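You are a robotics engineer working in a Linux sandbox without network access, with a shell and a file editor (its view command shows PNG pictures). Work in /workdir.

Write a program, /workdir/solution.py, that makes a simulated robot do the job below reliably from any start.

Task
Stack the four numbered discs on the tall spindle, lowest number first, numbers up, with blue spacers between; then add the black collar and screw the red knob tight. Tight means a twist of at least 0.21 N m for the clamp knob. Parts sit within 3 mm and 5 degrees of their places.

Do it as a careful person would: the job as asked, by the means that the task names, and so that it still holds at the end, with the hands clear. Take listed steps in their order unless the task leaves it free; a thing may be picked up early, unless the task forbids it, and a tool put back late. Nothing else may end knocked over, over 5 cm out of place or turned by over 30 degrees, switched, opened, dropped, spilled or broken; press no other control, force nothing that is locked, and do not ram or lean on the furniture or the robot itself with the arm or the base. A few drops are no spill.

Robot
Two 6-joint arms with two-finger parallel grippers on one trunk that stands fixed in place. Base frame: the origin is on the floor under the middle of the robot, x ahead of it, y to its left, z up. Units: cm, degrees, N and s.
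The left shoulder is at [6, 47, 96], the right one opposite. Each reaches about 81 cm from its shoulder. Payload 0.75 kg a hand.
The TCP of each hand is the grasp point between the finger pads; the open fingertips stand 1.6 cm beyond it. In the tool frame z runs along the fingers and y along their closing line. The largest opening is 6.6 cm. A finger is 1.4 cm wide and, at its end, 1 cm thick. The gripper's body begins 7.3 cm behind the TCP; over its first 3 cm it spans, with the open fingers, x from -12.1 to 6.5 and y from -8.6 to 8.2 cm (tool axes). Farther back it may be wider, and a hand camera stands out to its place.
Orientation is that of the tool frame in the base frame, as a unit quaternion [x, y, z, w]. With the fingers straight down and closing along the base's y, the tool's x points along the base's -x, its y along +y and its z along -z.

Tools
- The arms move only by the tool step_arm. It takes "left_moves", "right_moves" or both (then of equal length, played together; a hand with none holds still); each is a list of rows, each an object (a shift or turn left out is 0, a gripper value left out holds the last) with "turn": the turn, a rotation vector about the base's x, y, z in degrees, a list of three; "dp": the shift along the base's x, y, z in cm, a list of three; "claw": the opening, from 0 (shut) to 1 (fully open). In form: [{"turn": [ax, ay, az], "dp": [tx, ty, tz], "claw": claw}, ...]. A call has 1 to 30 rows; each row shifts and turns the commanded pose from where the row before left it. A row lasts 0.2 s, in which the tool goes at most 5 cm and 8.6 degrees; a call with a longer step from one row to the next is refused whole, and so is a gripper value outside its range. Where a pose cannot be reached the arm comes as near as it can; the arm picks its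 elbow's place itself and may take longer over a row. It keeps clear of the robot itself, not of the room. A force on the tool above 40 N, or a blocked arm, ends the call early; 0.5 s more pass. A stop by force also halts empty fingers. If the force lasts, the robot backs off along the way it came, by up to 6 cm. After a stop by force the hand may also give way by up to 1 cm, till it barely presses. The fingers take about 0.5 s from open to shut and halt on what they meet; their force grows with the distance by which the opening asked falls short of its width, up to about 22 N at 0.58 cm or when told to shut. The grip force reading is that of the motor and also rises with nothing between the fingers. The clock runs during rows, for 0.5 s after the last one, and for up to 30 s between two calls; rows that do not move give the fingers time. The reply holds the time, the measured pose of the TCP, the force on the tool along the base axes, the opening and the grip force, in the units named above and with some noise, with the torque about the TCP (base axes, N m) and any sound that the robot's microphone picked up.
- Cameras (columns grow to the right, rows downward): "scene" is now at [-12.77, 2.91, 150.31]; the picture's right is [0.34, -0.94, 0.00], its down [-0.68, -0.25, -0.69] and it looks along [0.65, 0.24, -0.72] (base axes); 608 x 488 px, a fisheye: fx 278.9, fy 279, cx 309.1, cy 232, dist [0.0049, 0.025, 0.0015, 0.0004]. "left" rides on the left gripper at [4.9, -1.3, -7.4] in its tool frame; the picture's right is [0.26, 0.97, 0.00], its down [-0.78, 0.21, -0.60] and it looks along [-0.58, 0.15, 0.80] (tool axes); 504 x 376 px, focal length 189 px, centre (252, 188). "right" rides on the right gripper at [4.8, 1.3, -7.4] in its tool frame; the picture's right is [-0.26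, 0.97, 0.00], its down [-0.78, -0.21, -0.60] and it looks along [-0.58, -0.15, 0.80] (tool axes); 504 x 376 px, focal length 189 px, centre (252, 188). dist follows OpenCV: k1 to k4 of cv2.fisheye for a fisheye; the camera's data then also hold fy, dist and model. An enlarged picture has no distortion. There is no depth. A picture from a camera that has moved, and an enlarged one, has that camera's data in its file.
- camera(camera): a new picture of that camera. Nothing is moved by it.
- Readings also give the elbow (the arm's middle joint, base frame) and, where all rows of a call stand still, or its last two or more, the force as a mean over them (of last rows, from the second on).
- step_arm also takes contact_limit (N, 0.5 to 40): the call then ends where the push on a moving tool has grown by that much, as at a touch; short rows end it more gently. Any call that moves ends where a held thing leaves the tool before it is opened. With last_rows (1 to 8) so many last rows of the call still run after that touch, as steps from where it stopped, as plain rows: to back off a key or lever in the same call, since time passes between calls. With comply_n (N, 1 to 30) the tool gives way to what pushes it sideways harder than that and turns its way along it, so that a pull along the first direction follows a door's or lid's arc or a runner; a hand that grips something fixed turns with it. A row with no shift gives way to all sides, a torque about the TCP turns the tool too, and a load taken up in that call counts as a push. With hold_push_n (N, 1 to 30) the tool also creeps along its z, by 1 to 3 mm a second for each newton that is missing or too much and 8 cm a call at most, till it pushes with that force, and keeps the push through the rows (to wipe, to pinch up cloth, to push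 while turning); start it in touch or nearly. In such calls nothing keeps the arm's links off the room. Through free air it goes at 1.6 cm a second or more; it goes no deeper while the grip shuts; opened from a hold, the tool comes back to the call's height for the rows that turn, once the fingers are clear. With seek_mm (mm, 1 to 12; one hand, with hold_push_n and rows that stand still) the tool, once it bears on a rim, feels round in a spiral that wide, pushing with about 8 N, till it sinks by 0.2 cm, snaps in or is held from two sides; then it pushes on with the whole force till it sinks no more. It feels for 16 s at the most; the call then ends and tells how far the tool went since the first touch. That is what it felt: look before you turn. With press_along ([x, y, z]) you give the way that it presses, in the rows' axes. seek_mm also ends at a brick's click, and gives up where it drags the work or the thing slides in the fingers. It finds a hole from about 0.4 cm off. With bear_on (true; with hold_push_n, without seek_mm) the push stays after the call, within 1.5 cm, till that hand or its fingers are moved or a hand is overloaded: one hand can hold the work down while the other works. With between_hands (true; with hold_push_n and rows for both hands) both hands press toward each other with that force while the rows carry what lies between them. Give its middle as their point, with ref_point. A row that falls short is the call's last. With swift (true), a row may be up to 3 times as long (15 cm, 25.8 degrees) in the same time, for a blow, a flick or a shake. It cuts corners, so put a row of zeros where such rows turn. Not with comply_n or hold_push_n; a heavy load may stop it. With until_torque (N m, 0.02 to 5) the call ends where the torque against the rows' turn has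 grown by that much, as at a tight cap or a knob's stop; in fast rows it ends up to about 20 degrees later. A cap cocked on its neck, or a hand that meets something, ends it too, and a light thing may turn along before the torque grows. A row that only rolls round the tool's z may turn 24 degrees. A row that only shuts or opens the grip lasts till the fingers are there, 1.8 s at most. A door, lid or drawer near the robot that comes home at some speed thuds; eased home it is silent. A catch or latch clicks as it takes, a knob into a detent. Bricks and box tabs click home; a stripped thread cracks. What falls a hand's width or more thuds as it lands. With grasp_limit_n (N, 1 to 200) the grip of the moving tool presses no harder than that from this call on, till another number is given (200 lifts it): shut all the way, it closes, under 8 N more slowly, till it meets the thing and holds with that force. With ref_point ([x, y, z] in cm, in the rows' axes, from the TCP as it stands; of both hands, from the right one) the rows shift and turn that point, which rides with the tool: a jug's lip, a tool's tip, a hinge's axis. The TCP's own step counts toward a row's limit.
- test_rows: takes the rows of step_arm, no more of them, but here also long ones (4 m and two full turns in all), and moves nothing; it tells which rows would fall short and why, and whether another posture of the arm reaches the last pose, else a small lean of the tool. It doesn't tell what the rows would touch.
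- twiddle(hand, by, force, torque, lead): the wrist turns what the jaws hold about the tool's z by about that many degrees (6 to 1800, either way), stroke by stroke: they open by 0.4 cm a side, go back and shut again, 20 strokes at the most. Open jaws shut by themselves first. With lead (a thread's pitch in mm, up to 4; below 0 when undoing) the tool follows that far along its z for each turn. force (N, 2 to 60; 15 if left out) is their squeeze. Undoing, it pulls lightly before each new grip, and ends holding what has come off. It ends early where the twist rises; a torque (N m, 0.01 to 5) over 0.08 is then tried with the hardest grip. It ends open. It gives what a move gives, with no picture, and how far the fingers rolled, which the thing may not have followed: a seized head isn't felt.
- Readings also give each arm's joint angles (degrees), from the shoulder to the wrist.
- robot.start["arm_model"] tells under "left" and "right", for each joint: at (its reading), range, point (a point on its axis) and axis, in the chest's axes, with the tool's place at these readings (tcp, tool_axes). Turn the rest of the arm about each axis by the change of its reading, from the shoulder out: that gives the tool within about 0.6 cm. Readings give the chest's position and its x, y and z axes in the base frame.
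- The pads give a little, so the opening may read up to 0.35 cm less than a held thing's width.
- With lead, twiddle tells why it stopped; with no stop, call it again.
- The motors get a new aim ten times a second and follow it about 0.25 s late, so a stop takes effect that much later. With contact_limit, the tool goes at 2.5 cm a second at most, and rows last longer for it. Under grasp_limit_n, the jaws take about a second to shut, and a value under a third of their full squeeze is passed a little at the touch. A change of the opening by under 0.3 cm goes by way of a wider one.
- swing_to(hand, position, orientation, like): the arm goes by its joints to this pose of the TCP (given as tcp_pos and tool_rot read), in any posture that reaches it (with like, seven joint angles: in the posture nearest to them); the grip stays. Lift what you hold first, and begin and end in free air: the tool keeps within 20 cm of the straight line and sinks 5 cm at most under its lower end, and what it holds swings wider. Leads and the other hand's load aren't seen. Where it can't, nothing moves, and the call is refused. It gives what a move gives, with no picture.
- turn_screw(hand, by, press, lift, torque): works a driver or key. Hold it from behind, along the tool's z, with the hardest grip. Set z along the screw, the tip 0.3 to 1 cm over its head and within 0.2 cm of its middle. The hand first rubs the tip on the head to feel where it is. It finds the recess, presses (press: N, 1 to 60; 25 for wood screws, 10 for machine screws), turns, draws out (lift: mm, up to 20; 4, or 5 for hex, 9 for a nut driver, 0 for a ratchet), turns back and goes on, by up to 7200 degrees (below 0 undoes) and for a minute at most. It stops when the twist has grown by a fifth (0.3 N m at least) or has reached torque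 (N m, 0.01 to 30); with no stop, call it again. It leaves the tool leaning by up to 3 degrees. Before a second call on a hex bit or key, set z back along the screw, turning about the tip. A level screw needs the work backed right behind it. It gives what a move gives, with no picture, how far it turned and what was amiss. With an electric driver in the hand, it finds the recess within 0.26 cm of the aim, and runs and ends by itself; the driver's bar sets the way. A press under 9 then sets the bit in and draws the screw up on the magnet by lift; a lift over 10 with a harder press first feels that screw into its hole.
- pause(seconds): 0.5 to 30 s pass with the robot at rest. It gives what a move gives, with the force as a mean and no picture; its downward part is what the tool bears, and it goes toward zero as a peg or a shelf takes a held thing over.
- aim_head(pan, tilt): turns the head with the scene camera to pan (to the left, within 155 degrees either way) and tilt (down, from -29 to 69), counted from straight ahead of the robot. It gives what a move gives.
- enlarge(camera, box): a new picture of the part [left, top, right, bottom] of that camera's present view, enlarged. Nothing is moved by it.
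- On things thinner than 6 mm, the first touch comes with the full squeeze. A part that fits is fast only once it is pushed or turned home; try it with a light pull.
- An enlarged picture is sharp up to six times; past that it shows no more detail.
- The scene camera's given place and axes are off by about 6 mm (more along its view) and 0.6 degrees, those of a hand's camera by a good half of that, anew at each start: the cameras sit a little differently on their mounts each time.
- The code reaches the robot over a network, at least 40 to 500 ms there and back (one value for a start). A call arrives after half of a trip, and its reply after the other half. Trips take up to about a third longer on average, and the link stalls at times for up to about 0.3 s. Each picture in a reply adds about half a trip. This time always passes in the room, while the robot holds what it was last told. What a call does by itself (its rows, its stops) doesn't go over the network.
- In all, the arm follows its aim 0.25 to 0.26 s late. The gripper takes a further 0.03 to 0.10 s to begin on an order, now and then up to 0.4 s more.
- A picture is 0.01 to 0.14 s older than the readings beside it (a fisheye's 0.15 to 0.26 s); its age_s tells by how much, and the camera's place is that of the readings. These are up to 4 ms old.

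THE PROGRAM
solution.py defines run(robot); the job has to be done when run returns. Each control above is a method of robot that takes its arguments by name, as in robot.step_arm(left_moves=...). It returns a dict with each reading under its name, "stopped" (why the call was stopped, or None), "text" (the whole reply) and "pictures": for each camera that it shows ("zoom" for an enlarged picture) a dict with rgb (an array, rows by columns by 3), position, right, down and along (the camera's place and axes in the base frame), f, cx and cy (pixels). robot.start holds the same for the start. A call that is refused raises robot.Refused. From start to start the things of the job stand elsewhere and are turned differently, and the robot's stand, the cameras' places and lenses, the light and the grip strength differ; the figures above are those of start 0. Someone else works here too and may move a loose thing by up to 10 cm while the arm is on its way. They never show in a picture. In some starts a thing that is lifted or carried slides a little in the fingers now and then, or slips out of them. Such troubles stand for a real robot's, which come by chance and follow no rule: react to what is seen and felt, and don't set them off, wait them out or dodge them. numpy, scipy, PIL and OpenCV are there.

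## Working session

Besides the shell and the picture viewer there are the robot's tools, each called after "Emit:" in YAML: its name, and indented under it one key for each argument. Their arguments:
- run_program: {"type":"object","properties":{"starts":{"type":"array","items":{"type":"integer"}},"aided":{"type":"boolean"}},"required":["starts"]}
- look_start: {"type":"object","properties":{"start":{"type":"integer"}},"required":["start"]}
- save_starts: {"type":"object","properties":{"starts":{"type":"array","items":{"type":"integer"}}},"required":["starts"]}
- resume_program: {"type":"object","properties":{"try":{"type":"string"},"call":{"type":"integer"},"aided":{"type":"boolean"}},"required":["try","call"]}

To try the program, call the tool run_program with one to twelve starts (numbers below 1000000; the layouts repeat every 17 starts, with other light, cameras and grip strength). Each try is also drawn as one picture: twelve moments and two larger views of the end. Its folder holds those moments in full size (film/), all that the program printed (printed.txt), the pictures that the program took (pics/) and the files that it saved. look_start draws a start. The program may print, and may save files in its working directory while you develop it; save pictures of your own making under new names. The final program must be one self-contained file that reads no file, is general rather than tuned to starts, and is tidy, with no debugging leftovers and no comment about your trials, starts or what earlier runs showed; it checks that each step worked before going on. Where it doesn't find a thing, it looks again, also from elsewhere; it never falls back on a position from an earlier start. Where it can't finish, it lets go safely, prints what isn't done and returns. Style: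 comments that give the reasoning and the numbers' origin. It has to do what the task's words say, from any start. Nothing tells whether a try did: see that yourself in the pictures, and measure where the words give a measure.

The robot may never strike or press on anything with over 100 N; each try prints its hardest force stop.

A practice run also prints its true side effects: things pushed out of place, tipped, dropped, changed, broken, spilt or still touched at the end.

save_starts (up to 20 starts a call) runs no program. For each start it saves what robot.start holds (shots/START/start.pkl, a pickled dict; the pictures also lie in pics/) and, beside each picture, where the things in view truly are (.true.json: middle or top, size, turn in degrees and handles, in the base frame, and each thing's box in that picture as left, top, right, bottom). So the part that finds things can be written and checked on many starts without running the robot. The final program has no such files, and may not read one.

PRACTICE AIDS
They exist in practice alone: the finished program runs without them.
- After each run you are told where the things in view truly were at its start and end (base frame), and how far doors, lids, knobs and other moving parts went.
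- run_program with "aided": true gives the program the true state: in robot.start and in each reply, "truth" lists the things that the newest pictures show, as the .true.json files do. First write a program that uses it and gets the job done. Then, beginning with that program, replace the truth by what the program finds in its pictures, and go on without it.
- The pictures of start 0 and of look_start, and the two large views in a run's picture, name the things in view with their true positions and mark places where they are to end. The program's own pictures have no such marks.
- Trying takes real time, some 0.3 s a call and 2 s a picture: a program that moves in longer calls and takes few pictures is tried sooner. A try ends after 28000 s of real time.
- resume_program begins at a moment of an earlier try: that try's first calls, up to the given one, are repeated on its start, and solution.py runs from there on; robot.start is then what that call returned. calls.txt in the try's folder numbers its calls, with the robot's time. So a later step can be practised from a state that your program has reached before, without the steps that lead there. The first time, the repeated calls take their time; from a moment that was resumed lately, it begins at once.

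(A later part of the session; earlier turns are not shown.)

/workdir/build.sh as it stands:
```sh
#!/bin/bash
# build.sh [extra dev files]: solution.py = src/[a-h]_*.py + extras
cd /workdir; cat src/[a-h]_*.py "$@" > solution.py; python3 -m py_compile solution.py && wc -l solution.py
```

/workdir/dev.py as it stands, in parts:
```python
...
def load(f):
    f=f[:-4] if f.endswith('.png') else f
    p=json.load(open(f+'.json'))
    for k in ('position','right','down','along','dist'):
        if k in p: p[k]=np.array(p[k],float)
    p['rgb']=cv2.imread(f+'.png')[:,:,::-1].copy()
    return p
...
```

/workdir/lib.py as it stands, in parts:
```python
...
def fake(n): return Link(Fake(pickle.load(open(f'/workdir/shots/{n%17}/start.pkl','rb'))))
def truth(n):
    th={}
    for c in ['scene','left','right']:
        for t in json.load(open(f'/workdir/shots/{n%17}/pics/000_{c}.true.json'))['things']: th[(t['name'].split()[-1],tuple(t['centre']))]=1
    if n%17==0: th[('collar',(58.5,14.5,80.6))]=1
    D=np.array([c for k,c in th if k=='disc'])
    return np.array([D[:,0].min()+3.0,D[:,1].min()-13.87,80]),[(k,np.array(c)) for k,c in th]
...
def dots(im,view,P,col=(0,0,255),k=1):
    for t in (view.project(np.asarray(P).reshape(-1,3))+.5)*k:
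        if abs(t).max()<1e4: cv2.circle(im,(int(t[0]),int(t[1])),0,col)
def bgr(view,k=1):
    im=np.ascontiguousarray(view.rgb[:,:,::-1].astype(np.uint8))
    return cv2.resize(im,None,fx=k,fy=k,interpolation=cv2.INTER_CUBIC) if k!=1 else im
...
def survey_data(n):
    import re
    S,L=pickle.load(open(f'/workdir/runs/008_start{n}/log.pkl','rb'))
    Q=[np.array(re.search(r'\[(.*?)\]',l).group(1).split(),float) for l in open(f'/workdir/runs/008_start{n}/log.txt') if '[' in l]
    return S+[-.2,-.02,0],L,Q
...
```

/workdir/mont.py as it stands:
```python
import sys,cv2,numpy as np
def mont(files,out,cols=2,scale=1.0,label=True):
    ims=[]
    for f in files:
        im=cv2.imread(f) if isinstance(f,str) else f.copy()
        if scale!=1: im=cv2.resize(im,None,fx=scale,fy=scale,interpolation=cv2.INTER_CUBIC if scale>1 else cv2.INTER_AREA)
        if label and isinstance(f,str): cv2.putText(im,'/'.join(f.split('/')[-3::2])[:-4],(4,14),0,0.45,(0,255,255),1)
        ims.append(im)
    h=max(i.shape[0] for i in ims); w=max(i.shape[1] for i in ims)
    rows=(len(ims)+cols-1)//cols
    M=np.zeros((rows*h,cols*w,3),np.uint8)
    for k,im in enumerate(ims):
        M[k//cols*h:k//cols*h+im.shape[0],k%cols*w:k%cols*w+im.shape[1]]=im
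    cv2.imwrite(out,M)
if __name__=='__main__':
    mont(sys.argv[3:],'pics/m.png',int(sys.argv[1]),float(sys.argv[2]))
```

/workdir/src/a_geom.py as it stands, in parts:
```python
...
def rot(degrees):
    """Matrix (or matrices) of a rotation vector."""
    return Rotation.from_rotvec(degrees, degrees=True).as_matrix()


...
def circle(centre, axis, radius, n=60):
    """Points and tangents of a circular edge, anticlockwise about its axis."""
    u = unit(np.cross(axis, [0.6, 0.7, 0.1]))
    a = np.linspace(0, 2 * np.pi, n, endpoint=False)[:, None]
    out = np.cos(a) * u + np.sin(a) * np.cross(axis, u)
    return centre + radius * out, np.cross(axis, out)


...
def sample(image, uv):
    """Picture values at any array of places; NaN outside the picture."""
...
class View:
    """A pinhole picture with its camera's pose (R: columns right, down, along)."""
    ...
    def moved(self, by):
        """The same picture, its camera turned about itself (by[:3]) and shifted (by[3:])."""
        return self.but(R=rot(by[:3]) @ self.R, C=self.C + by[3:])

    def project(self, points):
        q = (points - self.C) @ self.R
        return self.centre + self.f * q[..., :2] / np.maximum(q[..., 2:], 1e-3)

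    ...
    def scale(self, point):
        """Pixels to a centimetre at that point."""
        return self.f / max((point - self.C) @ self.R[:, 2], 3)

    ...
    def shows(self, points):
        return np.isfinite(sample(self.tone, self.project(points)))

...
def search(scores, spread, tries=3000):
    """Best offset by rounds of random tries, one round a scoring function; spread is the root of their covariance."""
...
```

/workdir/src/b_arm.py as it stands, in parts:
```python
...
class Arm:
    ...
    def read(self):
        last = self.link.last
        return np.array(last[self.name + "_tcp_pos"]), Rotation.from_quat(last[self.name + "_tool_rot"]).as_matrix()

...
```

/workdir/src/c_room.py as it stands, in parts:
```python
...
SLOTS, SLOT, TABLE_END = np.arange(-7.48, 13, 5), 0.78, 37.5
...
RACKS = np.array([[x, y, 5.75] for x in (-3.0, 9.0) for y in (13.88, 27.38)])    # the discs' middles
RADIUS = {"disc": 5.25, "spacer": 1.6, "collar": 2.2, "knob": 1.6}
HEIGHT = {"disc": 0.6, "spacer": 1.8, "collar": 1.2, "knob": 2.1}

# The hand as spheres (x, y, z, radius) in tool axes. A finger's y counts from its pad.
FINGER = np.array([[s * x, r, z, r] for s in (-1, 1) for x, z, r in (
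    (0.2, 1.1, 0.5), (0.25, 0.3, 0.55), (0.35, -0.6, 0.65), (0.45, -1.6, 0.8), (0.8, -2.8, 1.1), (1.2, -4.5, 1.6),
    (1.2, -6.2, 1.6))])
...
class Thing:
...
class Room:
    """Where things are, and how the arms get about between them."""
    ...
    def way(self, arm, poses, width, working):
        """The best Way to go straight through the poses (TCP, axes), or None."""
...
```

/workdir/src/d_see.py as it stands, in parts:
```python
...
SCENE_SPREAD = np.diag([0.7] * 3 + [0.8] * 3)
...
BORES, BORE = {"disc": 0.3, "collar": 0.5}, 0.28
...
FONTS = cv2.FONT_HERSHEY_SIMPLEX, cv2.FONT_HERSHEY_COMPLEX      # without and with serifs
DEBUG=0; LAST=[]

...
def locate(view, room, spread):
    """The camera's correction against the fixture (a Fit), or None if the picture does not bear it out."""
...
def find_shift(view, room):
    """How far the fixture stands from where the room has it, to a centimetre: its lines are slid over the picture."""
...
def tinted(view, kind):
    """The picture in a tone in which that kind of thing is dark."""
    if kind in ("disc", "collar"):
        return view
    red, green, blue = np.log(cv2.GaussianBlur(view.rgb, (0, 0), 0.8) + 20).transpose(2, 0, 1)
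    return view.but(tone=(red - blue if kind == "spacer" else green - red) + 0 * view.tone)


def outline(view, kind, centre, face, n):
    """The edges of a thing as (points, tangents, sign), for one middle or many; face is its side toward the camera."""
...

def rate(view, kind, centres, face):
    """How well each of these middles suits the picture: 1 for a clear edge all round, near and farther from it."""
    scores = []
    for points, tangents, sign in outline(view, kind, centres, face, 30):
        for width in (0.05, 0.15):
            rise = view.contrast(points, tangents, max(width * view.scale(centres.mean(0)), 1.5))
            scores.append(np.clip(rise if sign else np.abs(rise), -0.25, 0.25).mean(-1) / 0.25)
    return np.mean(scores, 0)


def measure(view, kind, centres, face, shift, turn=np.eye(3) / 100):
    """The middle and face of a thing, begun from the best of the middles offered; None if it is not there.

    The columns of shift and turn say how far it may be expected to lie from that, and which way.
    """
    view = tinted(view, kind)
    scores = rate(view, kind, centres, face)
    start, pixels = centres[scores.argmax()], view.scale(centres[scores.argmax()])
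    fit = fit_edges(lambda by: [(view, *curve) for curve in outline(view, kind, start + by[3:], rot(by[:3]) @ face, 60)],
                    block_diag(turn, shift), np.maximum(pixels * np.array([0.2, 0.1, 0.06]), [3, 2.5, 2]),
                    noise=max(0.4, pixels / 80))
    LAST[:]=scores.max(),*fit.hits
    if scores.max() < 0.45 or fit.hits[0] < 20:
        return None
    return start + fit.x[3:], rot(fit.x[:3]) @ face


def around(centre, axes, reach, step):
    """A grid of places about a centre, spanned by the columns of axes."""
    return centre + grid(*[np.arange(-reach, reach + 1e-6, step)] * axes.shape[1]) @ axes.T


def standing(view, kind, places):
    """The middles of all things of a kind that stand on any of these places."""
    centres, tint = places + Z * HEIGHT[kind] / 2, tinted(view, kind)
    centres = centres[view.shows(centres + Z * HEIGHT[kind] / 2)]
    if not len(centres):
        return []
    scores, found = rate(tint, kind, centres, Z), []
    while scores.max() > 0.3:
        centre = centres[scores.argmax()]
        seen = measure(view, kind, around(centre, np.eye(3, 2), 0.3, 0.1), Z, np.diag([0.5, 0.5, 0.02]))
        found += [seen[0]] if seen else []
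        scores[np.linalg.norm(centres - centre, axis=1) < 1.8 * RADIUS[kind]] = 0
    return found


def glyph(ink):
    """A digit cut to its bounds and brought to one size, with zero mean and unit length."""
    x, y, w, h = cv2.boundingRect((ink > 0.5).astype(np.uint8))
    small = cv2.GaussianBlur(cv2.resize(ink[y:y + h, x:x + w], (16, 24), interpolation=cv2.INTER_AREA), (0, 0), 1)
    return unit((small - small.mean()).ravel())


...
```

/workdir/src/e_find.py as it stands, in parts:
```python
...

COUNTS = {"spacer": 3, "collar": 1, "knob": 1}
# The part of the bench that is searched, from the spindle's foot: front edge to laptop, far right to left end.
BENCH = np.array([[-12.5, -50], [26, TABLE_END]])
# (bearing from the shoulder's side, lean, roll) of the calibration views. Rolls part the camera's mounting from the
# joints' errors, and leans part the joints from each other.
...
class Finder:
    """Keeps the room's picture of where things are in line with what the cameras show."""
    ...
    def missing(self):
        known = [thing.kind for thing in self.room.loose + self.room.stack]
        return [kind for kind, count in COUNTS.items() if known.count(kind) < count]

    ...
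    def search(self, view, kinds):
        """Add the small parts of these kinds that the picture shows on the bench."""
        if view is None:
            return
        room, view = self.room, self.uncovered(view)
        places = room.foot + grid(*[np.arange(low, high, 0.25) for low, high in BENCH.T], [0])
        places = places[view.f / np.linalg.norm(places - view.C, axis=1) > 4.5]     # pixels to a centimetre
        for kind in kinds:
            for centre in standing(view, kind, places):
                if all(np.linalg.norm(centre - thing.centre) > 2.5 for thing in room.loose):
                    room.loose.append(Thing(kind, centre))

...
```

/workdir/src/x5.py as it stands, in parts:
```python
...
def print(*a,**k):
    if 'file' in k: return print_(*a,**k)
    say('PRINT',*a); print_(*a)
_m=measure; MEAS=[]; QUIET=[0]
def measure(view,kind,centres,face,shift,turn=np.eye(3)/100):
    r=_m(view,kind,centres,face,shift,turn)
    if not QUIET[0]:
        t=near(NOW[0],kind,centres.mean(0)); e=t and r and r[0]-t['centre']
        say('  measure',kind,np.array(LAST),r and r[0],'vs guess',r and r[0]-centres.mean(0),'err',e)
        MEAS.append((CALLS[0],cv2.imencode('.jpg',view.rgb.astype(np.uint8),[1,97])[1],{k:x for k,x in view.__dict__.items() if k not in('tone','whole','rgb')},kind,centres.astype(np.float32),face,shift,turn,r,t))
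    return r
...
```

```bash
cd /workdir && cat > p7.py <<'E'
exec(open('lib.py').read())
def pic(path):
    d=json.load(open(path+'.json')); d['rgb']=cv2.imread(path+'.png')[:,:,::-1]; return d
if __name__=='__main__':
  for n in (17,18,19,20,21,22,23,7,25,26,30,32):
    S,L,Q=survey_data(n); t=time.time()
    room=Room(fake(n)); F=Finder(room); room.foot=np.array([40.,-10,80]); room.loose=[Thing('disc',c,0) for c in room.foot+RACKS]
    v=View(L[1][2]['pictures']['zoom']); sh=find_shift(v,room); room.foot+=sh
    for d in room.loose: d.centre+=sh
    fit=locate(View(L[2][2]['pictures']['zoom']),room,SCENE_SPREAD)
    S,T=truth(n); T=[(k,c) for k,c in T if k!='disc']
    zs=[View(r['pictures']['zoom']).moved(fit.x) for c,a,r in L if c=='enlarge' and a['camera']=='scene']
    for v in zs[:1]+zs[3:]: F.search(v,COUNTS)
    out=[]
    for th in room.loose[4:]:
        k,c=min(T,key=lambda t:np.linalg.norm(t[1]-S-th.centre+room.foot)); e=np.linalg.norm(c-S-th.centre+room.foot)
        out.append(f'{th.kind[:2]}:{e:.2f}' if k==th.kind and e<1 else f'FALSE {th.kind}{th.centre-room.foot}')
    print(n,[int(v.f) for v in zs],out,F.missing(),'%.1f'%(time.time()-t))
E
python3 p7.py; cat runs/018_start53/pics/008_zoom.json; python3 mont.py 2 1 runs/018_start53/pics/00[5678]*.png
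```

```text
17 [395, 947, 1734, 1330, 1887] ['FALSE collar[-11.54  25.91   0.6 ]', 'FALSE collar[-5.89 17.46  0.6 ]', 'sp:0.05', 'sp:0.10', 'sp:0.05', 'kn:0.11'] [] 27.1
18 [395, 894, 1712, 1114, 1828] ['sp:0.23', 'sp:0.33', 'FALSE collar[-11.35  -2.62   0.6 ]', 'sp:0.09', 'co:0.16', 'kn:0.15'] [] 42.1
19 [395, 886, 1719, 1177, 1895] ['sp:0.26', 'sp:0.26', 'sp:0.25', 'FALSE collar[-11.33  -1.24   0.6 ]', 'FALSE collar[-11.34  20.97   0.6 ]', 'FALSE collar[-11.3 -29.8   0.6]', 'kn:0.10'] [] 42.4
20 [394, 957, 1828, 1230, 1846] ['FALSE collar[-11.18  34.65   0.6 ]', 'sp:0.04', 'sp:0.10', 'sp:0.12', 'co:0.06', 'FALSE collar[ 24.93 -34.49   0.6 ]'] ['knob'] 33.9
21 [395, 965, 1846, 1209, 1799] ['FALSE collar[-11.56  29.83   0.6 ]', 'sp:0.08', 'sp:0.08', 'sp:0.05', 'FALSE collar[ 24.88 -34.45   0.6 ]', 'kn:0.13', 'co:0.04'] [] 37.0
22 [395, 995, 1856, 1273, 1838] ['FALSE collar[-11.51  34.6    0.6 ]', 'sp:0.04', 'sp:0.03', 'sp:0.01', 'co:0.09', 'FALSE collar[ 22.51 -44.48   0.6 ]', 'FALSE collar[ 24.93 -49.44   0.6 ]', 'kn:0.13'] [] 30.2
23 [395, 955, 1818, 1268, 1874] ['sp:0.29', 'sp:0.02', 'sp:0.08', 'kn:0.06'] ['collar'] 36.4
7 [397, 888, 1714, 1147, 1856] ['sp:0.12', 'sp:0.21', 'sp:0.14', 'co:0.04', 'FALSE collar[-12.67  35.5    0.6 ]', 'FALSE collar[-11.31  -3.8    0.6 ]', 'FALSE collar[-11.27 -27.49   0.6 ]', 'kn:0.17'] [] 35.8
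25 [395, 926, 1780, 1196, 1853] ['sp:0.25', 'sp:0.23', 'sp:0.07', 'kn:0.20', 'co:0.14'] [] 34.2
26 [397, 932, 1778, 1196, 1851] ['sp:0.19', 'sp:0.08', 'sp:0.09', 'co:0.07', 'FALSE collar[ 22.47 -44.48   0.6 ]', 'FALSE collar[ 24.98 -49.39   0.6 ]', 'kn:0.12'] [] 35.8
30 [395, 987, 1828, 1302, 1879] ['FALSE collar[-11.56  33.69   0.6 ]', 'sp:0.11', 'sp:0.18', 'sp:0.10', 'co:0.12', 'kn:0.23'] [] 31.0
32 [395, 924, 1768, 1224, 1884] ['sp:0.23', 'sp:0.24', 'sp:0.06', 'co:0.19'] ['knob'] 32.5
{"position": [-12.85, -0.4, 149.48], "right": [-0.0512, -0.9987, 0.0], "down": [-0.7876, 0.0404, -0.6149], "along": [0.6141, -0.0315, -0.7886], "f": 1114.4, "cx": -235.1, "cy": 277.7, "age_s": 0.24}
```

View /workdir/pics/m.png

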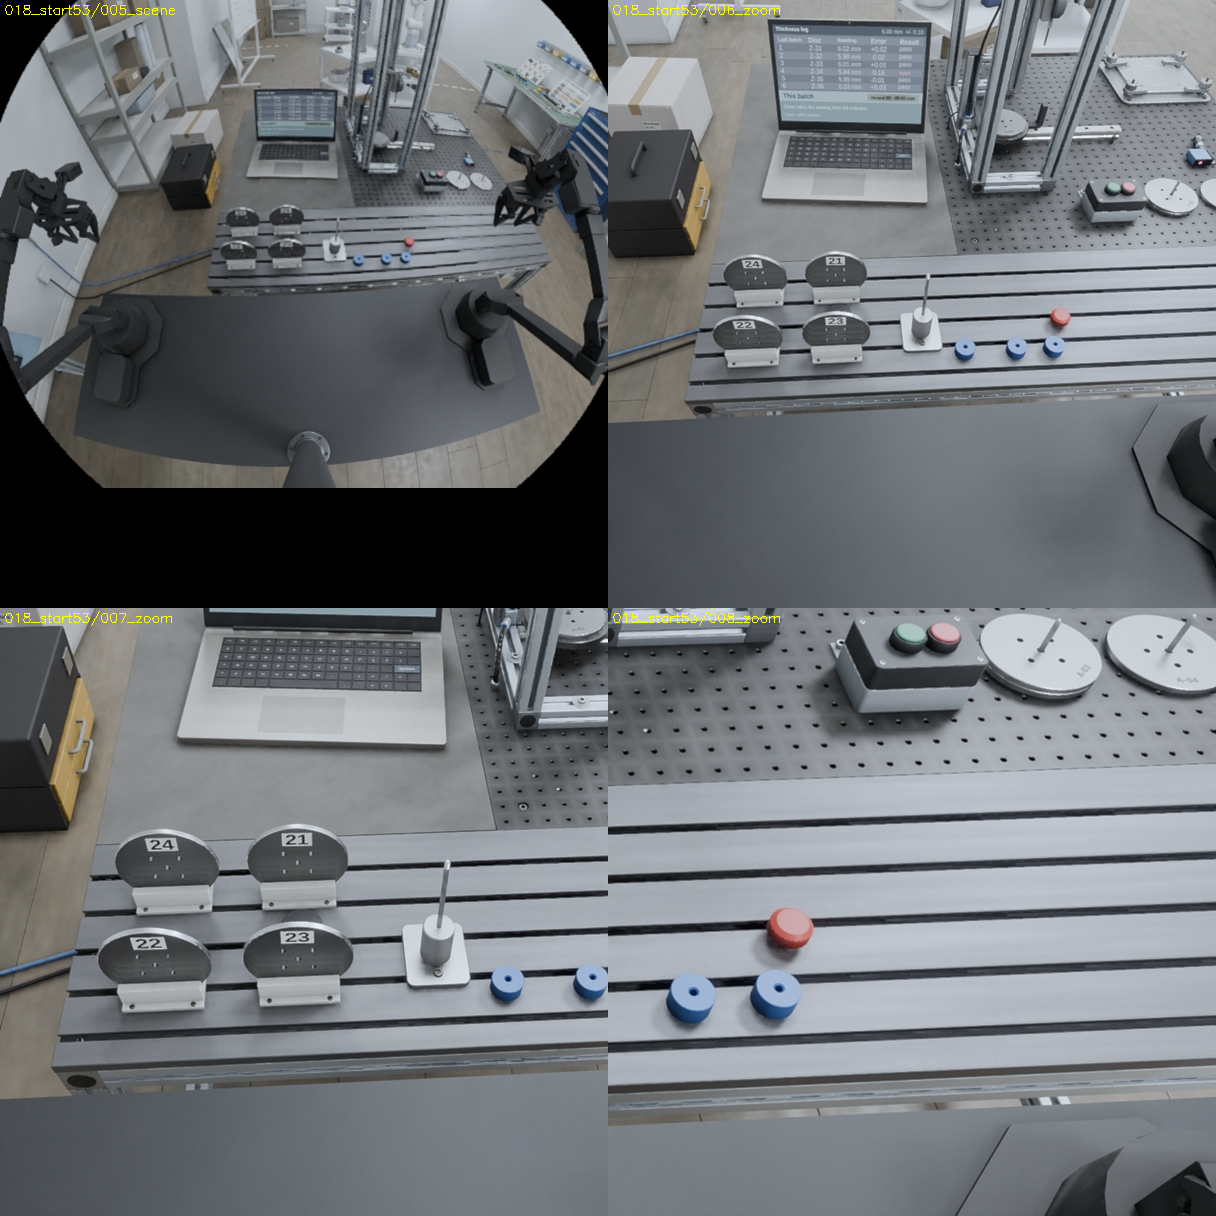

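```bash
cd /workdir && python3 - <<'E'
s=open('src/d_see.py').read()
a=s.index('def standing('); b=s.index('def glyph(')
s=s[:a]+'''def standing(view, kind, places):
    """The middles of all things of a kind that stand on any of these places."""
    tone, radius, centres = tinted(view, kind).tone, RADIUS[kind], places + Z * HEIGHT[kind] / 2
    # A first sifting: an even top that stands out from what lies round it, on most sides.
    top = sample(tone, view.project(centres[:, None] + circle(Z * HEIGHT[kind] / 2, Z, 0.6 * radius, 8)[0]))
    beside = sample(tone, view.project(centres[:, None] + circle(np.zeros(3), Z, radius + 0.9, 16)[0]))
    scores = np.nan_to_num(np.clip(beside - top.max(1, keepdims=True), 0, 0.3)).mean(1) / 0.3
    found = []
    while scores.max(initial=0) > 0.4:
        centre = centres[scores.argmax()]
        seen = measure(view, kind, around(centre, np.eye(3, 2), 0.9, 0.1), Z, np.diag([0.5, 0.5, 0.02]))
        DBG.append((kind,centre,scores.max(),list(LAST),seen))
        found += [seen[0]] if seen else []
        scores[np.linalg.norm(centres - centre, axis=1) < 1.8 * radius] = 0
    return found


'''+s[b:]
s=s.replace("DEBUG=0; LAST=[]","LAST=[]; DBG=[]")
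open('src/d_see.py','w').write(s)
s=open('src/e_find.py').read()
s=s.replace("np.arange(low, high, 0.25)","np.arange(low, high, 0.4)")
open('src/e_find.py','w').write(s)
E
cat > p7.py <<'E'
exec(open('lib.py').read())
def pic(path):
    d=json.load(open(path+'.json')); d['rgb']=cv2.imread(path+'.png')[:,:,::-1]; return d
if __name__=='__main__':
  for n in (17,18,19,20,21,22,23,7,25,26,30,32):
    S,L,Q=survey_data(n)
    room=Room(fake(n)); F=Finder(room); room.foot=np.array([40.,-10,80]); room.loose=[Thing('disc',c,0) for c in room.foot+RACKS]
    v=View(L[1][2]['pictures']['zoom']); sh=find_shift(v,room); room.foot+=sh
    for d in room.loose: d.centre+=sh
    fit=locate(View(L[2][2]['pictures']['zoom']),room,SCENE_SPREAD)
    S,T=truth(n); T=[(k,c) for k,c in T if k!='disc']
    zs=[View(r['pictures']['zoom']).moved(fit.x) for c,a,r in L if c=='enlarge' and a['camera']=='scene']
    DBG.clear(); t=time.time()
    for v in zs[1:]: F.search(v,COUNTS)
    good=[];bad=[];nb=0
    for kind,centre,sc,last,seen in DBG:
        k,c=min(T,key=lambda t:np.linalg.norm(t[1]-S-centre+room.foot)); e=np.linalg.norm(c-S-centre+room.foot)
        d=f'{kind[:2]} {sc:.2f} {last[0]:.2f} {last[1:]}'.replace('np.int64','').replace('(','').replace(')','')
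        if k==kind and e<1.5: good.append(d) if kind=='collar' or last[0]<.8 else 0
        elif seen: bad.append(d+str((centre-room.foot)[:2].round()))
        else: nb+=1
    print(n,good,'BAD',bad,nb,F.missing(),'%.1f'%(time.time()-t))
E
python3 p7.py
```

```text
17 ['sp 0.59 0.76 [50]'] BAD [] 10 ['collar'] 3.7
18 [] BAD [] 19 ['spacer', 'collar'] 7.1
19 ['sp 0.71 0.76 [47]', 'sp 0.67 0.76 [43]', 'sp 0.63 0.76 [49]', 'sp 0.61 0.79 [51]', 'sp 0.65 0.79 [47]'] BAD [] 15 ['collar'] 4.6
20 ['sp 0.56 0.74 [47]', 'kn 0.51 0.29 [16]', 'sp 0.55 0.75 [48]', 'sp 0.45 0.70 [38]', 'sp 0.57 0.77 [48]', 'co 0.45 0.85 [49, 20]'] BAD [] 7 ['spacer', 'knob'] 3.2
21 ['sp 0.46 0.64 [39]', 'co 0.63 0.92 [48, 20]', 'kn 0.55 0.62 [31]', 'sp 0.55 0.75 [50]', 'sp 0.55 0.76 [51]', 'co 0.72 0.91 [49, 20]'] BAD [] 14 ['spacer'] 6.6
22 ['sp 0.56 0.75 [43]', 'sp 0.50 0.59 [35]', 'co 0.55 0.93 [56, 20]', 'kn 0.69 0.60 [38]'] BAD [] 17 [] 7.1
23 ['sp 0.48 0.71 [34]', 'sp 0.62 0.72 [40]', 'sp 0.60 0.74 [42]', 'sp 0.51 0.73 [36]', 'sp 0.60 0.73 [42]'] BAD [] 7 ['collar'] 3.5
7 ['co 0.47 0.78 [31, 20]', 'co 0.50 0.77 [35, 20]'] BAD [] 9 ['spacer', 'knob'] 4.0
25 ['sp 0.55 0.72 [48]', 'sp 0.53 0.74 [47]', 'sp 0.50 0.71 [51]', 'sp 0.53 0.73 [44]'] BAD [] 15 ['spacer', 'collar'] 6.2
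26 ['co 0.56 0.59 [56, 1]', 'sp 0.60 0.80 [56]', 'co 0.57 0.58 [54, 1]', 'co 0.60 0.46 [52, 0]'] BAD [] 8 [] 4.6
30 ['co 0.53 0.90 [54, 20]', 'sp 0.55 0.74 [45]', 'sp 0.41 0.75 [55]', 'co 0.52 0.89 [54, 20]', 'sp 0.56 0.76 [46]', 'co 0.54 0.90 [54, 20]'] BAD [] 10 ['spacer', 'knob'] 4.3
32 ['sp 0.45 0.55 [35]', 'sp 0.57 0.67 [46]', 'sp 0.47 0.72 [47]', 'sp 0.58 0.70 [47]'] BAD [] 6 ['spacer', 'collar', 'knob'] 3.5
```

```bash
cd /workdir && cat > p8.py <<'E'
exec(open('lib.py').read())
ims=[]
for n in (18,20,21,22,7,25,26,30,32,19):
    S,L,Q=survey_data(n); S2,T=truth(n); c=[c for k,c in T if k=='collar']
    if not c: continue
    c=c[0]; zs=[View(r['pictures']['zoom']) for cc,a,r in L if cc=='enlarge' and a['camera']=='scene']
    for v in sorted(zs,key=lambda v:-v.f):
        uv=v.project(c)
        if uv.min()>30 and uv.max()<580:
            h=int(v.scale(c)*5); im=cv2.getRectSubPix(bgr(v),(2*h,2*h),tuple(uv)); ims.append(cv2.putText(cv2.resize(im,(240,240)),str(n),(5,15),0,.5,(0,255,255))); break
mont(ims,'pics/m.png',5)
E
python3 p8.py
```

```text
(no output)
```

View /workdir/pics/m.png

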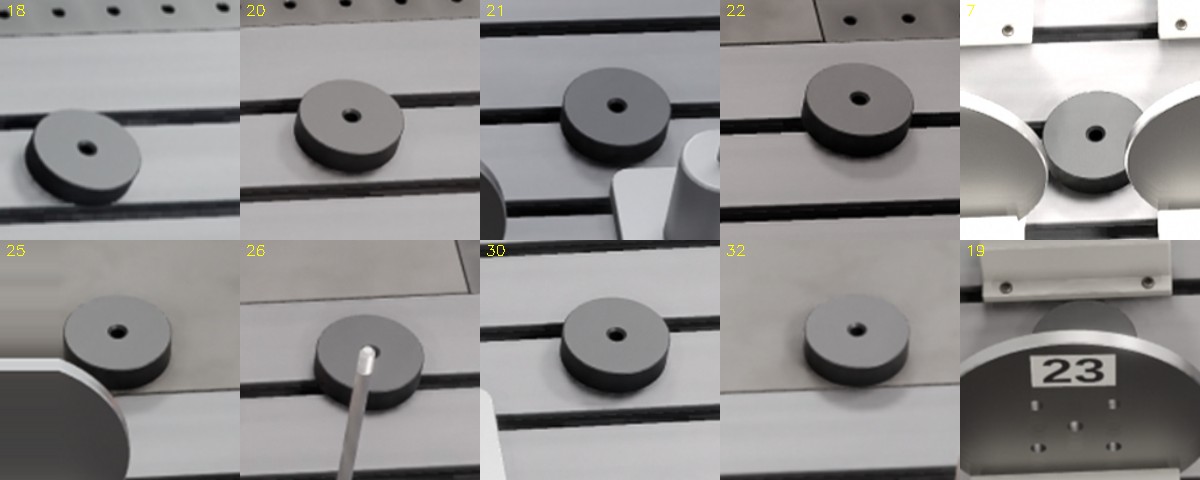

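```bash
cd /workdir && python3 - <<'E'
s=open('src/d_see.py').read()
a=s.index('def standing('); b=s.index('def glyph(')
s=s[:a]+'''def standing(view, kind, places):
    """The middles of all things of a kind that stand on any of these places."""
    centres, found = places + Z * HEIGHT[kind] / 2, []
    centres = centres[view.shows(centres + Z * HEIGHT[kind] / 2)]
    scores = rate(tinted(view, kind), kind, centres, Z, 15, [0.3]) if len(centres) else np.zeros(1)
    for _ in range(COUNTS[kind] + 5):
        if scores.max() < 0.3:
            break
        centre = centres[scores.argmax()]
        seen = measure(view, kind, around(centre, np.eye(3, 2), 0.6, 0.1), Z, np.diag([0.5, 0.5, 0.02]))
        DBG.append((kind,centre,scores.max(),list(LAST),seen))
        found += [seen[0]] if seen else []
        scores[np.linalg.norm(centres - centre, axis=1) < 1.8 * RADIUS[kind]] = 0
    return found


'''+s[b:]
s=s.replace("def rate(view, kind, centres, face):","def rate(view, kind, centres, face, n=30, widths=(0.05, 0.15)):")
s=s.replace("in outline(view, kind, centres, face, 30):\n        for width in (0.05, 0.15):","in outline(view, kind, centres, face, n):\n        for width in widths:")
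s=s.replace("LAST[:]=scores.max(),*fit.hits","LAST[:]=scores.max(),*fit.hits,view.shows(outline(view,kind,start,face,60)[0][0]).sum()")
open('src/d_see.py','w').write(s)
s=open('src/e_find.py').read()
s=s.replace('COUNTS = {"spacer": 3, "collar": 1, "knob": 1}\n','').replace("[[-12.5, -50], [26, TABLE_END]]","[[-10, -50], [26, TABLE_END - 1]]")
open('src/e_find.py','w').write(s)
s=open('src/c_room.py').read()
s=s.replace('\n\n# The hand as spheres','\nCOUNTS = {"spacer": 3, "collar": 1, "knob": 1}\n\n# The hand as spheres')
open('src/c_room.py','w').write(s)
E
sed -i 's/ or last\[0\]<.8 else/ or last[0]<.7 else/' p7.py; python3 p7.py
```

```text
17 [] BAD [] 34 ['collar'] 7.0
18 ['sp 0.77 0.70 [43, 60]', 'sp 0.70 0.64 [51, 60]', 'sp 0.69 0.67 [49, 60]', 'co 0.81 0.81 [49, 20, 60]', 'sp 0.72 0.65 [38, 60]', 'sp 0.65 0.62 [42, 51]'] BAD ['co 0.67 0.64 [20, 13, 60][ 25. -35.]'] 30 [] 10.3
19 [] BAD [] 27 ['collar'] 8.8
20 ['co 0.78 0.80 [39, 20, 45]', 'kn 0.45 0.61 [26, 40]', 'sp 0.74 0.69 [42, 60]', 'co 0.83 0.84 [52, 20, 60]', 'co 0.83 0.85 [49, 20, 60]', 'kn 0.58 0.32 [12, 48]'] BAD [] 23 [] 8.0
21 ['sp 0.68 0.64 [39, 44]', 'co 0.86 0.92 [48, 20, 60]', 'kn 0.67 0.62 [31, 37]', 'sp 0.62 0.58 [39, 43]', 'co 0.90 0.91 [49, 20, 60]'] BAD ['co 0.61 0.47 [23, 13, 60][ 24. -36.]'] 31 [] 11.2
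22 ['co 0.93 0.93 [58, 20, 60]', 'co 0.91 0.93 [57, 13, 60]', 'sp 0.60 0.59 [35, 38]', 'co 0.91 0.93 [56, 20, 60]'] BAD [] 25 [] 7.8
23 ['sp 0.38 0.45 [27, 31]'] BAD [] 29 ['collar'] 9.5
7 ['sp 0.48 0.51 [27, 51]', 'co 0.83 0.78 [31, 20, 42]', 'kn 0.56 0.60 [39, 60]', 'co 0.81 0.77 [35, 20, 43]', 'sp 0.56 0.47 [27, 60]', 'sp 0.47 0.50 [26, 60]', 'sp 0.47 0.50 [26, 60]', 'kn 0.53 0.62 [32, 60]', 'sp 0.51 0.46 [28, 60]', 'kn 0.52 0.60 [36, 60]'] BAD [] 30 [] 9.6
25 ['co 0.70 0.70 [42, 20, 49]', 'co 0.67 0.71 [43, 17, 49]', 'co 0.66 0.70 [44, 14, 50]'] BAD [] 23 [] 8.7
26 ['sp 0.62 0.56 [35, 40]', 'co 0.68 0.59 [56, 1, 60]'] BAD [] 29 [] 10.9
30 ['sp 0.62 0.58 [37, 45]', 'co 0.92 0.90 [54, 20, 60]', 'co 0.91 0.89 [54, 20, 60]', 'co 0.92 0.90 [54, 20, 60]'] BAD [] 25 [] 9.8
32 ['sp 0.60 0.55 [35, 44]', 'co 0.82 0.79 [49, 19, 60]', 'sp 0.79 0.67 [46, 60]', 'sp 0.71 0.68 [48, 60]', 'co 0.81 0.79 [50, 13, 60]'] BAD [] 25 ['knob'] 10.4
```

```bash
cd /workdir && cat > p8.py <<'E'
exec(open('lib.py').read())
ims=[]
for n in (7,18,32):
    S,L,Q=survey_data(n)
    room=Room(fake(n)); F=Finder(room); room.foot=np.array([40.,-10,80]); room.loose=[Thing('disc',c,0) for c in room.foot+RACKS]
    v=View(L[1][2]['pictures']['zoom']); sh=find_shift(v,room); room.foot+=sh
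    for d in room.loose: d.centre+=sh
    fit=locate(View(L[2][2]['pictures']['zoom']),room,SCENE_SPREAD)
    zs=[View(r['pictures']['zoom']).moved(fit.x) for c,a,r in L if c=='enlarge' and a['camera']=='scene']
    S,T=truth(n)
    for k,c in [t for t in T if t[0]=='spacer'][:2]+[t for t in T if t[0]=='knob']:
      for v in zs[3:]:
        c2=c-S+room.foot; uv=v.project(c2)
        if uv.min()>30 and uv.max()<580:
            r=measure(v,k,around(c2,np.eye(3,2),.8,.1),Z,np.diag([.5,.5,.02])); print(n,k,LAST,r and r[0]-c2)
            for mode in (0,1):
                im=bgr(v,4) if mode==0 else cv2.resize(cv2.cvtColor(np.clip(tinted(v,k).tone*150+200,0,255).astype(np.uint8),cv2.COLOR_GRAY2BGR),None,fx=4,fy=4)
                if r: dots(im,v,outline(v,k,r[0],Z,200)[0][0],(0,255,0),4)
                h=int(v.scale(c)*3*4); im=cv2.getRectSubPix(im,(2*h,2*h),tuple(uv*4)); ims.append(cv2.resize(im,(200,200)))
            break
mont(ims,'pics/m.png',6)
E
python3 p8.py
```

```text
7 spacer [np.float32(0.48116422), np.int64(27), np.int64(60)] [ 0.1 -0.  -0. ]
7 spacer [np.float32(0.49296242), np.int64(26), np.int64(60)] [ 0.08 -0.01 -0.  ]
7 knob [np.float32(0.621366), np.int64(32), np.int64(60)] [ 0.15  0.1  -0.  ]
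18 spacer [np.float32(0.7125803), np.int64(37), np.int64(60)] [ 0.16 -0.03  0.  ]
18 spacer [np.float32(0.66613185), np.int64(49), np.int64(60)] [ 0.08 -0.03 -0.  ]
18 knob [np.float32(0.9399848), np.int64(49), np.int64(60)] [ 0.14 -0.12 -0.  ]
32 spacer [np.float32(0.6733347), np.int64(46), np.int64(60)] [ 0.04 -0.01 -0.  ]
32 spacer [np.float32(0.72229326), np.int64(47), np.int64(60)] [ 0.06 -0.03 -0.  ]
```

View /workdir/pics/m.png

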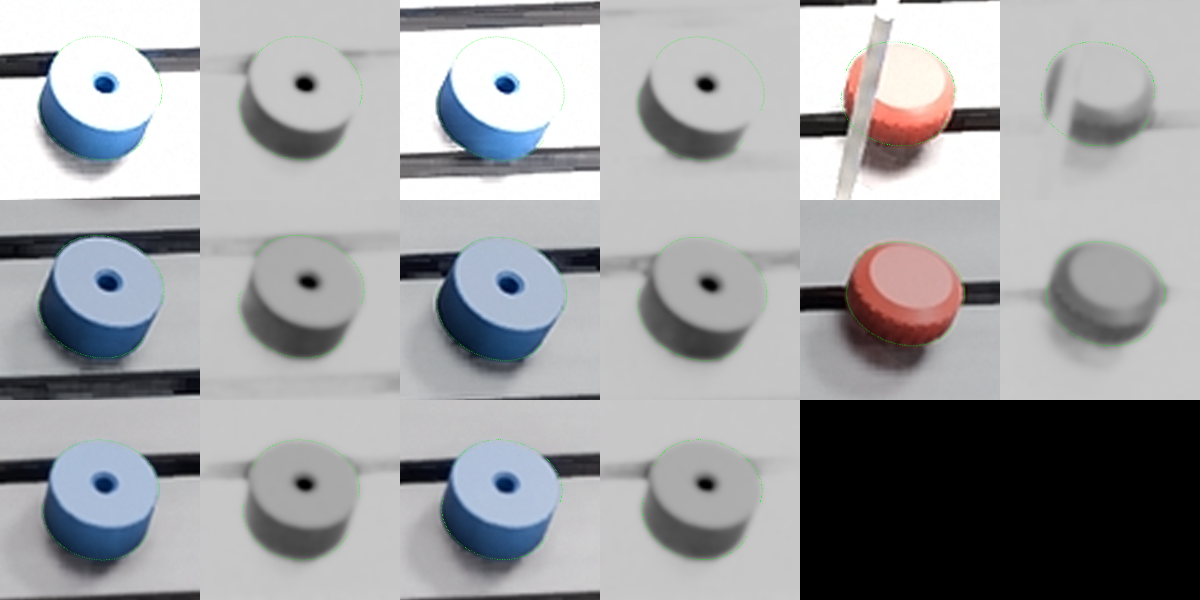

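```bash
cd /workdir && python3 - <<'E'
s=open('src/d_see.py').read()
s=s.replace('''turn=np.eye(3) / 100):
    """The middle''','''turn=np.eye(3) / 100, least=18):
    """The middle''')
s=s.replace('''    The columns of shift and turn say how far it may be expected to lie from that, and which way.
''','''    The columns of shift and turn say how far it may be expected to lie from that, and which way. At least so many of
    60 points of its outline must lie on edges; glare can wipe out the upper half.
''')
s=s.replace('''    start, pixels = centres[scores.argmax()], view''','''    LAST[:]=[scores.max()]
    if scores.max() < (0.45 if kind in BORES else 0.35):
        return None
    start, pixels = centres[scores.argmax()], view''')
s=s.replace('''    if scores.max() < 0.45 or fit.hits[0] < 20:
        return None
    return start + fit.x[3:], rot(fit.x[:3]) @ face''','''    return (start + fit.x[3:], rot(fit.x[:3]) @ face) if fit.hits[0] >= least else None''')
s=s.replace('''        seen = measure(view, kind, around(centre, np.eye(3, 2), 0.6, 0.1), Z, np.diag([0.5, 0.5, 0.02]))
''','''        # Holes in the rig's base plate look like the collar's bore, so most of its rim has to show as well.
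        seen = measure(view, kind, around(centre, np.eye(3, 2), 0.6, 0.1), Z, np.diag([0.5, 0.5, 0.02]),
                       least=30 if kind == "collar" else 18)
''')
s=s.replace("if scores.max() < 0.3:\n            break","if scores.max() < 0.28:\n            break")
open('src/d_see.py','w').write(s)
s=open('src/x5.py').read()
s=s.replace("shift,turn=np.eye(3)/100):\n    r=_m(view,kind,centres,face,shift,turn)","shift,turn=np.eye(3)/100,**k):\n    r=_m(view,kind,centres,face,shift,turn,**k)")
open('src/x5.py','w').write(s)
E
sed -i 's/ or last\[0\]<.7 else/ and not seen or last[0]<.45 else/' p7.py; python3 p7.py; ./build.sh src/x0.py src/x5.py
```

```text
17 [] BAD [] 35 ['collar'] 7.9
18 [] BAD ['kn 0.34 0.36 [26, 60][ -4. -22.]', 'kn 0.28 0.35 [26, 60][ -4. -16.]', 'kn 0.30 0.37 [26, 49][ -4. -16.]'] 30 [] 8.2
19 [] BAD [] 29 ['collar'] 5.9
20 ['kn 0.58 0.32 []'] BAD [] 24 [] 8.0
21 [] BAD ['kn 0.34 0.36 [25, 60][ -4. -22.]', 'kn 0.30 0.37 [26, 60][ -4. -16.]', 'kn 0.29 0.35 [21, 37][ -4. -16.]'] 32 [] 7.7
22 [] BAD [] 26 [] 5.8
23 [] BAD [] 29 ['collar'] 7.3
7 [] BAD ['kn 0.31 0.36 [27, 50][-4. -9.]', 'kn 0.32 0.35 [24, 60][ -5. -14.]', 'kn 0.30 0.37 [27, 60][-4. -9.]', 'kn 0.30 0.38 [28, 60][-4. -9.]'] 30 [] 7.4
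25 [] BAD [] 26 [] 6.7
26 [] BAD [] 33 [] 6.2
30 [] BAD [] 30 [] 6.4
32 [] BAD [] 28 ['knob'] 5.8
1592 solution.py
```

Emit:
run_program:
  starts: [52,53,57]
  aided: true

```text
start 52: the program ran to its end; ended at 1293 s after 758 calls; force stops 0; side effects: none; picture: runs/019_start52/film.png
truly, at the start (base frame, cm): numbered disc middle [41.8, -6.7, 85.8], turned -90.0 degrees; spacer middle [32.7, -30.6, 80.9], turned 106.0 degrees; numbered disc middle [29.8, 6.8, 85.8], turned -90.0 degrees; spacer middle [28.5, -35.7, 80.9], turned -90.0 degrees; numbered disc middle [29.8, -6.7, 85.8], turned -90.0 degrees; spacer middle [28.5, -41.9, 80.9], turned -90.0 degrees; numbered disc middle [41.8, 6.8, 85.8], turned -90.0 degrees; clamp collar middle [42.7, -41.7, 80.6], turned -171.0 degrees; clamp knob middle [39.4, -33.3, 81.0], turned -138.0 degrees
truly, at the end (base frame, cm): numbered disc middle [32.8, -20.6, 85.8], turned 179.0 degrees; spacer middle [32.8, -20.6, 87.0], turned 118.0 degrees; numbered disc middle [32.8, -20.6, 88.2], turned -169.0 degrees; spacer middle [32.8, -20.5, 89.4], turned -80.0 degrees; numbered disc middle [32.8, -20.5, 90.6], turned 176.0 degrees; spacer middle [32.8, -20.5, 91.8], turned -67.0 degrees; numbered disc middle [32.8, -20.5, 93.0], turned -131.0 degrees; clamp collar middle [32.8, -20.5, 93.9], turned -146.0 degrees; clamp knob middle [32.8, -20.5, 95.5], turned 116.0 degrees
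truly, parts that move: enter key slides from 0 (shut) to 1 (open) mm: -0 at the start, -0 to -0 on the way, -0 at the end
The discs are stacked and the knob is tight.

start 53: the program ran to its end; ended at 936 s after 639 calls; force stops 5, the hardest at 57 N; side effects: none; picture: runs/019_start53/film.png
truly, at the start (base frame, cm): numbered disc middle [41.8, 3.3, 85.8], turned -90.0 degrees; spacer middle [28.7, -17.3, 80.9], turned 99.0 degrees; numbered disc middle [29.8, 16.8, 85.8], turned -90.0 degrees; spacer middle [28.5, -25.7, 80.9], turned -90.0 degrees; numbered disc middle [29.8, 3.3, 85.8], turned -90.0 degrees; spacer middle [28.5, -31.9, 80.9], turned -90.0 degrees; numbered disc middle [41.8, 16.8, 85.8], turned -90.0 degrees; clamp collar middle [36.7, 3.2, 80.6], turned 45.0 degrees; clamp knob middle [34.0, -34.4, 81.0], turned 152.0 degrees
truly, at the end (base frame, cm): numbered disc middle [32.9, -10.5, 85.8], turned -121.0 degrees; spacer middle [32.8, -10.5, 87.0], turned 98.0 degrees; numbered disc middle [32.8, -10.6, 88.2], turned -43.0 degrees; spacer middle [32.8, -10.5, 89.4], turned -77.0 degrees; numbered disc middle [32.8, -10.6, 90.6], turned -136.0 degrees; spacer middle [32.8, -10.5, 91.8], turned -77.0 degrees; numbered disc middle [32.8, -10.5, 93.0], turned -86.0 degrees; clamp collar middle [32.8, -10.5, 93.9], turned 27.0 degrees; clamp knob middle [32.8, -10.5, 95.5], turned 93.0 degrees
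truly, parts that move: enter key slides from 0 (shut) to 1 (open) mm: -0 at the start, -0 to -0 on the way, -0 at the end
the right arm was stopped (stopped in row 1 (right hand): the held thing left the tool; the commanded pose is now the measured one); trying again
the right arm was stopped (stopped in row 3 (right hand): the force on the tool passed its limit at 55 N (the readings are from after the stop); the commanded pose is now the measured one); trying again
the right arm was stopped (stopped in row 3 (right hand): the force on the tool passed its limit at 57 N (the readings are from after the stop); the commanded pose is now the measured one); trying again
the right arm was stopped (stopped in row 4 (right hand): the force on the tool passed its limit at 57 N (the readings are from after the stop); the commanded pose is now the measured one); trying again
Not done: the right arm was stopped (stopped in row 4 (right hand): the force on the tool passed its limit at 57 N (the readings are from after the stop); the commanded pose is now the measured one). On the spindle: disc 21, spacer, disc 22, spacer, disc 23, spacer, disc 24, collar, knob.

start 57: the program ran to its end; ended at 1335 s after 779 calls; force stops 0; side effects: none; picture: runs/019_start57/film.png
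truly, at the start (base frame, cm): numbered disc middle [51.8, 3.3, 85.8], turned -90.0 degrees; spacer middle [38.5, -19.5, 80.9], turned -90.0 degrees; numbered disc middle [39.8, 16.8, 85.8], turned -90.0 degrees; spacer middle [38.5, -25.7, 80.9], turned -90.0 degrees; numbered disc middle [39.8, 3.3, 85.8], turned -90.0 degrees; spacer middle [37.4, -38.3, 80.9], turned -126.0 degrees; numbered disc middle [51.8, 16.8, 85.8], turned -90.0 degrees; clamp collar middle [45.0, 0.0, 80.6], turned 57.0 degrees; clamp knob middle [56.1, -37.6, 81.0], turned -119.0 degrees
truly, at the end (base frame, cm): numbered disc middle [42.8, -10.6, 85.8], turned -114.0 degrees; spacer middle [42.7, -10.5, 87.0], turned -92.0 degrees; numbered disc middle [42.8, -10.5, 88.2], turned -55.0 degrees; spacer middle [42.8, -10.5, 89.4], turned -79.0 degrees; numbered disc middle [42.7, -10.5, 90.6], turned -137.0 degrees; spacer middle [42.8, -10.5, 91.8], turned -100.0 degrees; numbered disc middle [42.8, -10.5, 93.0], turned -59.0 degrees; clamp collar middle [42.8, -10.5, 93.9], turned 22.0 degrees; clamp knob middle [42.8, -10.5, 95.5], turned 110.0 degrees
truly, parts that move: enter key slides from 0 (shut) to 1 (open) mm: -0 at the start, -0 to -0 on the way, -0 at the end
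The discs are stacked and the knob is tight.
```

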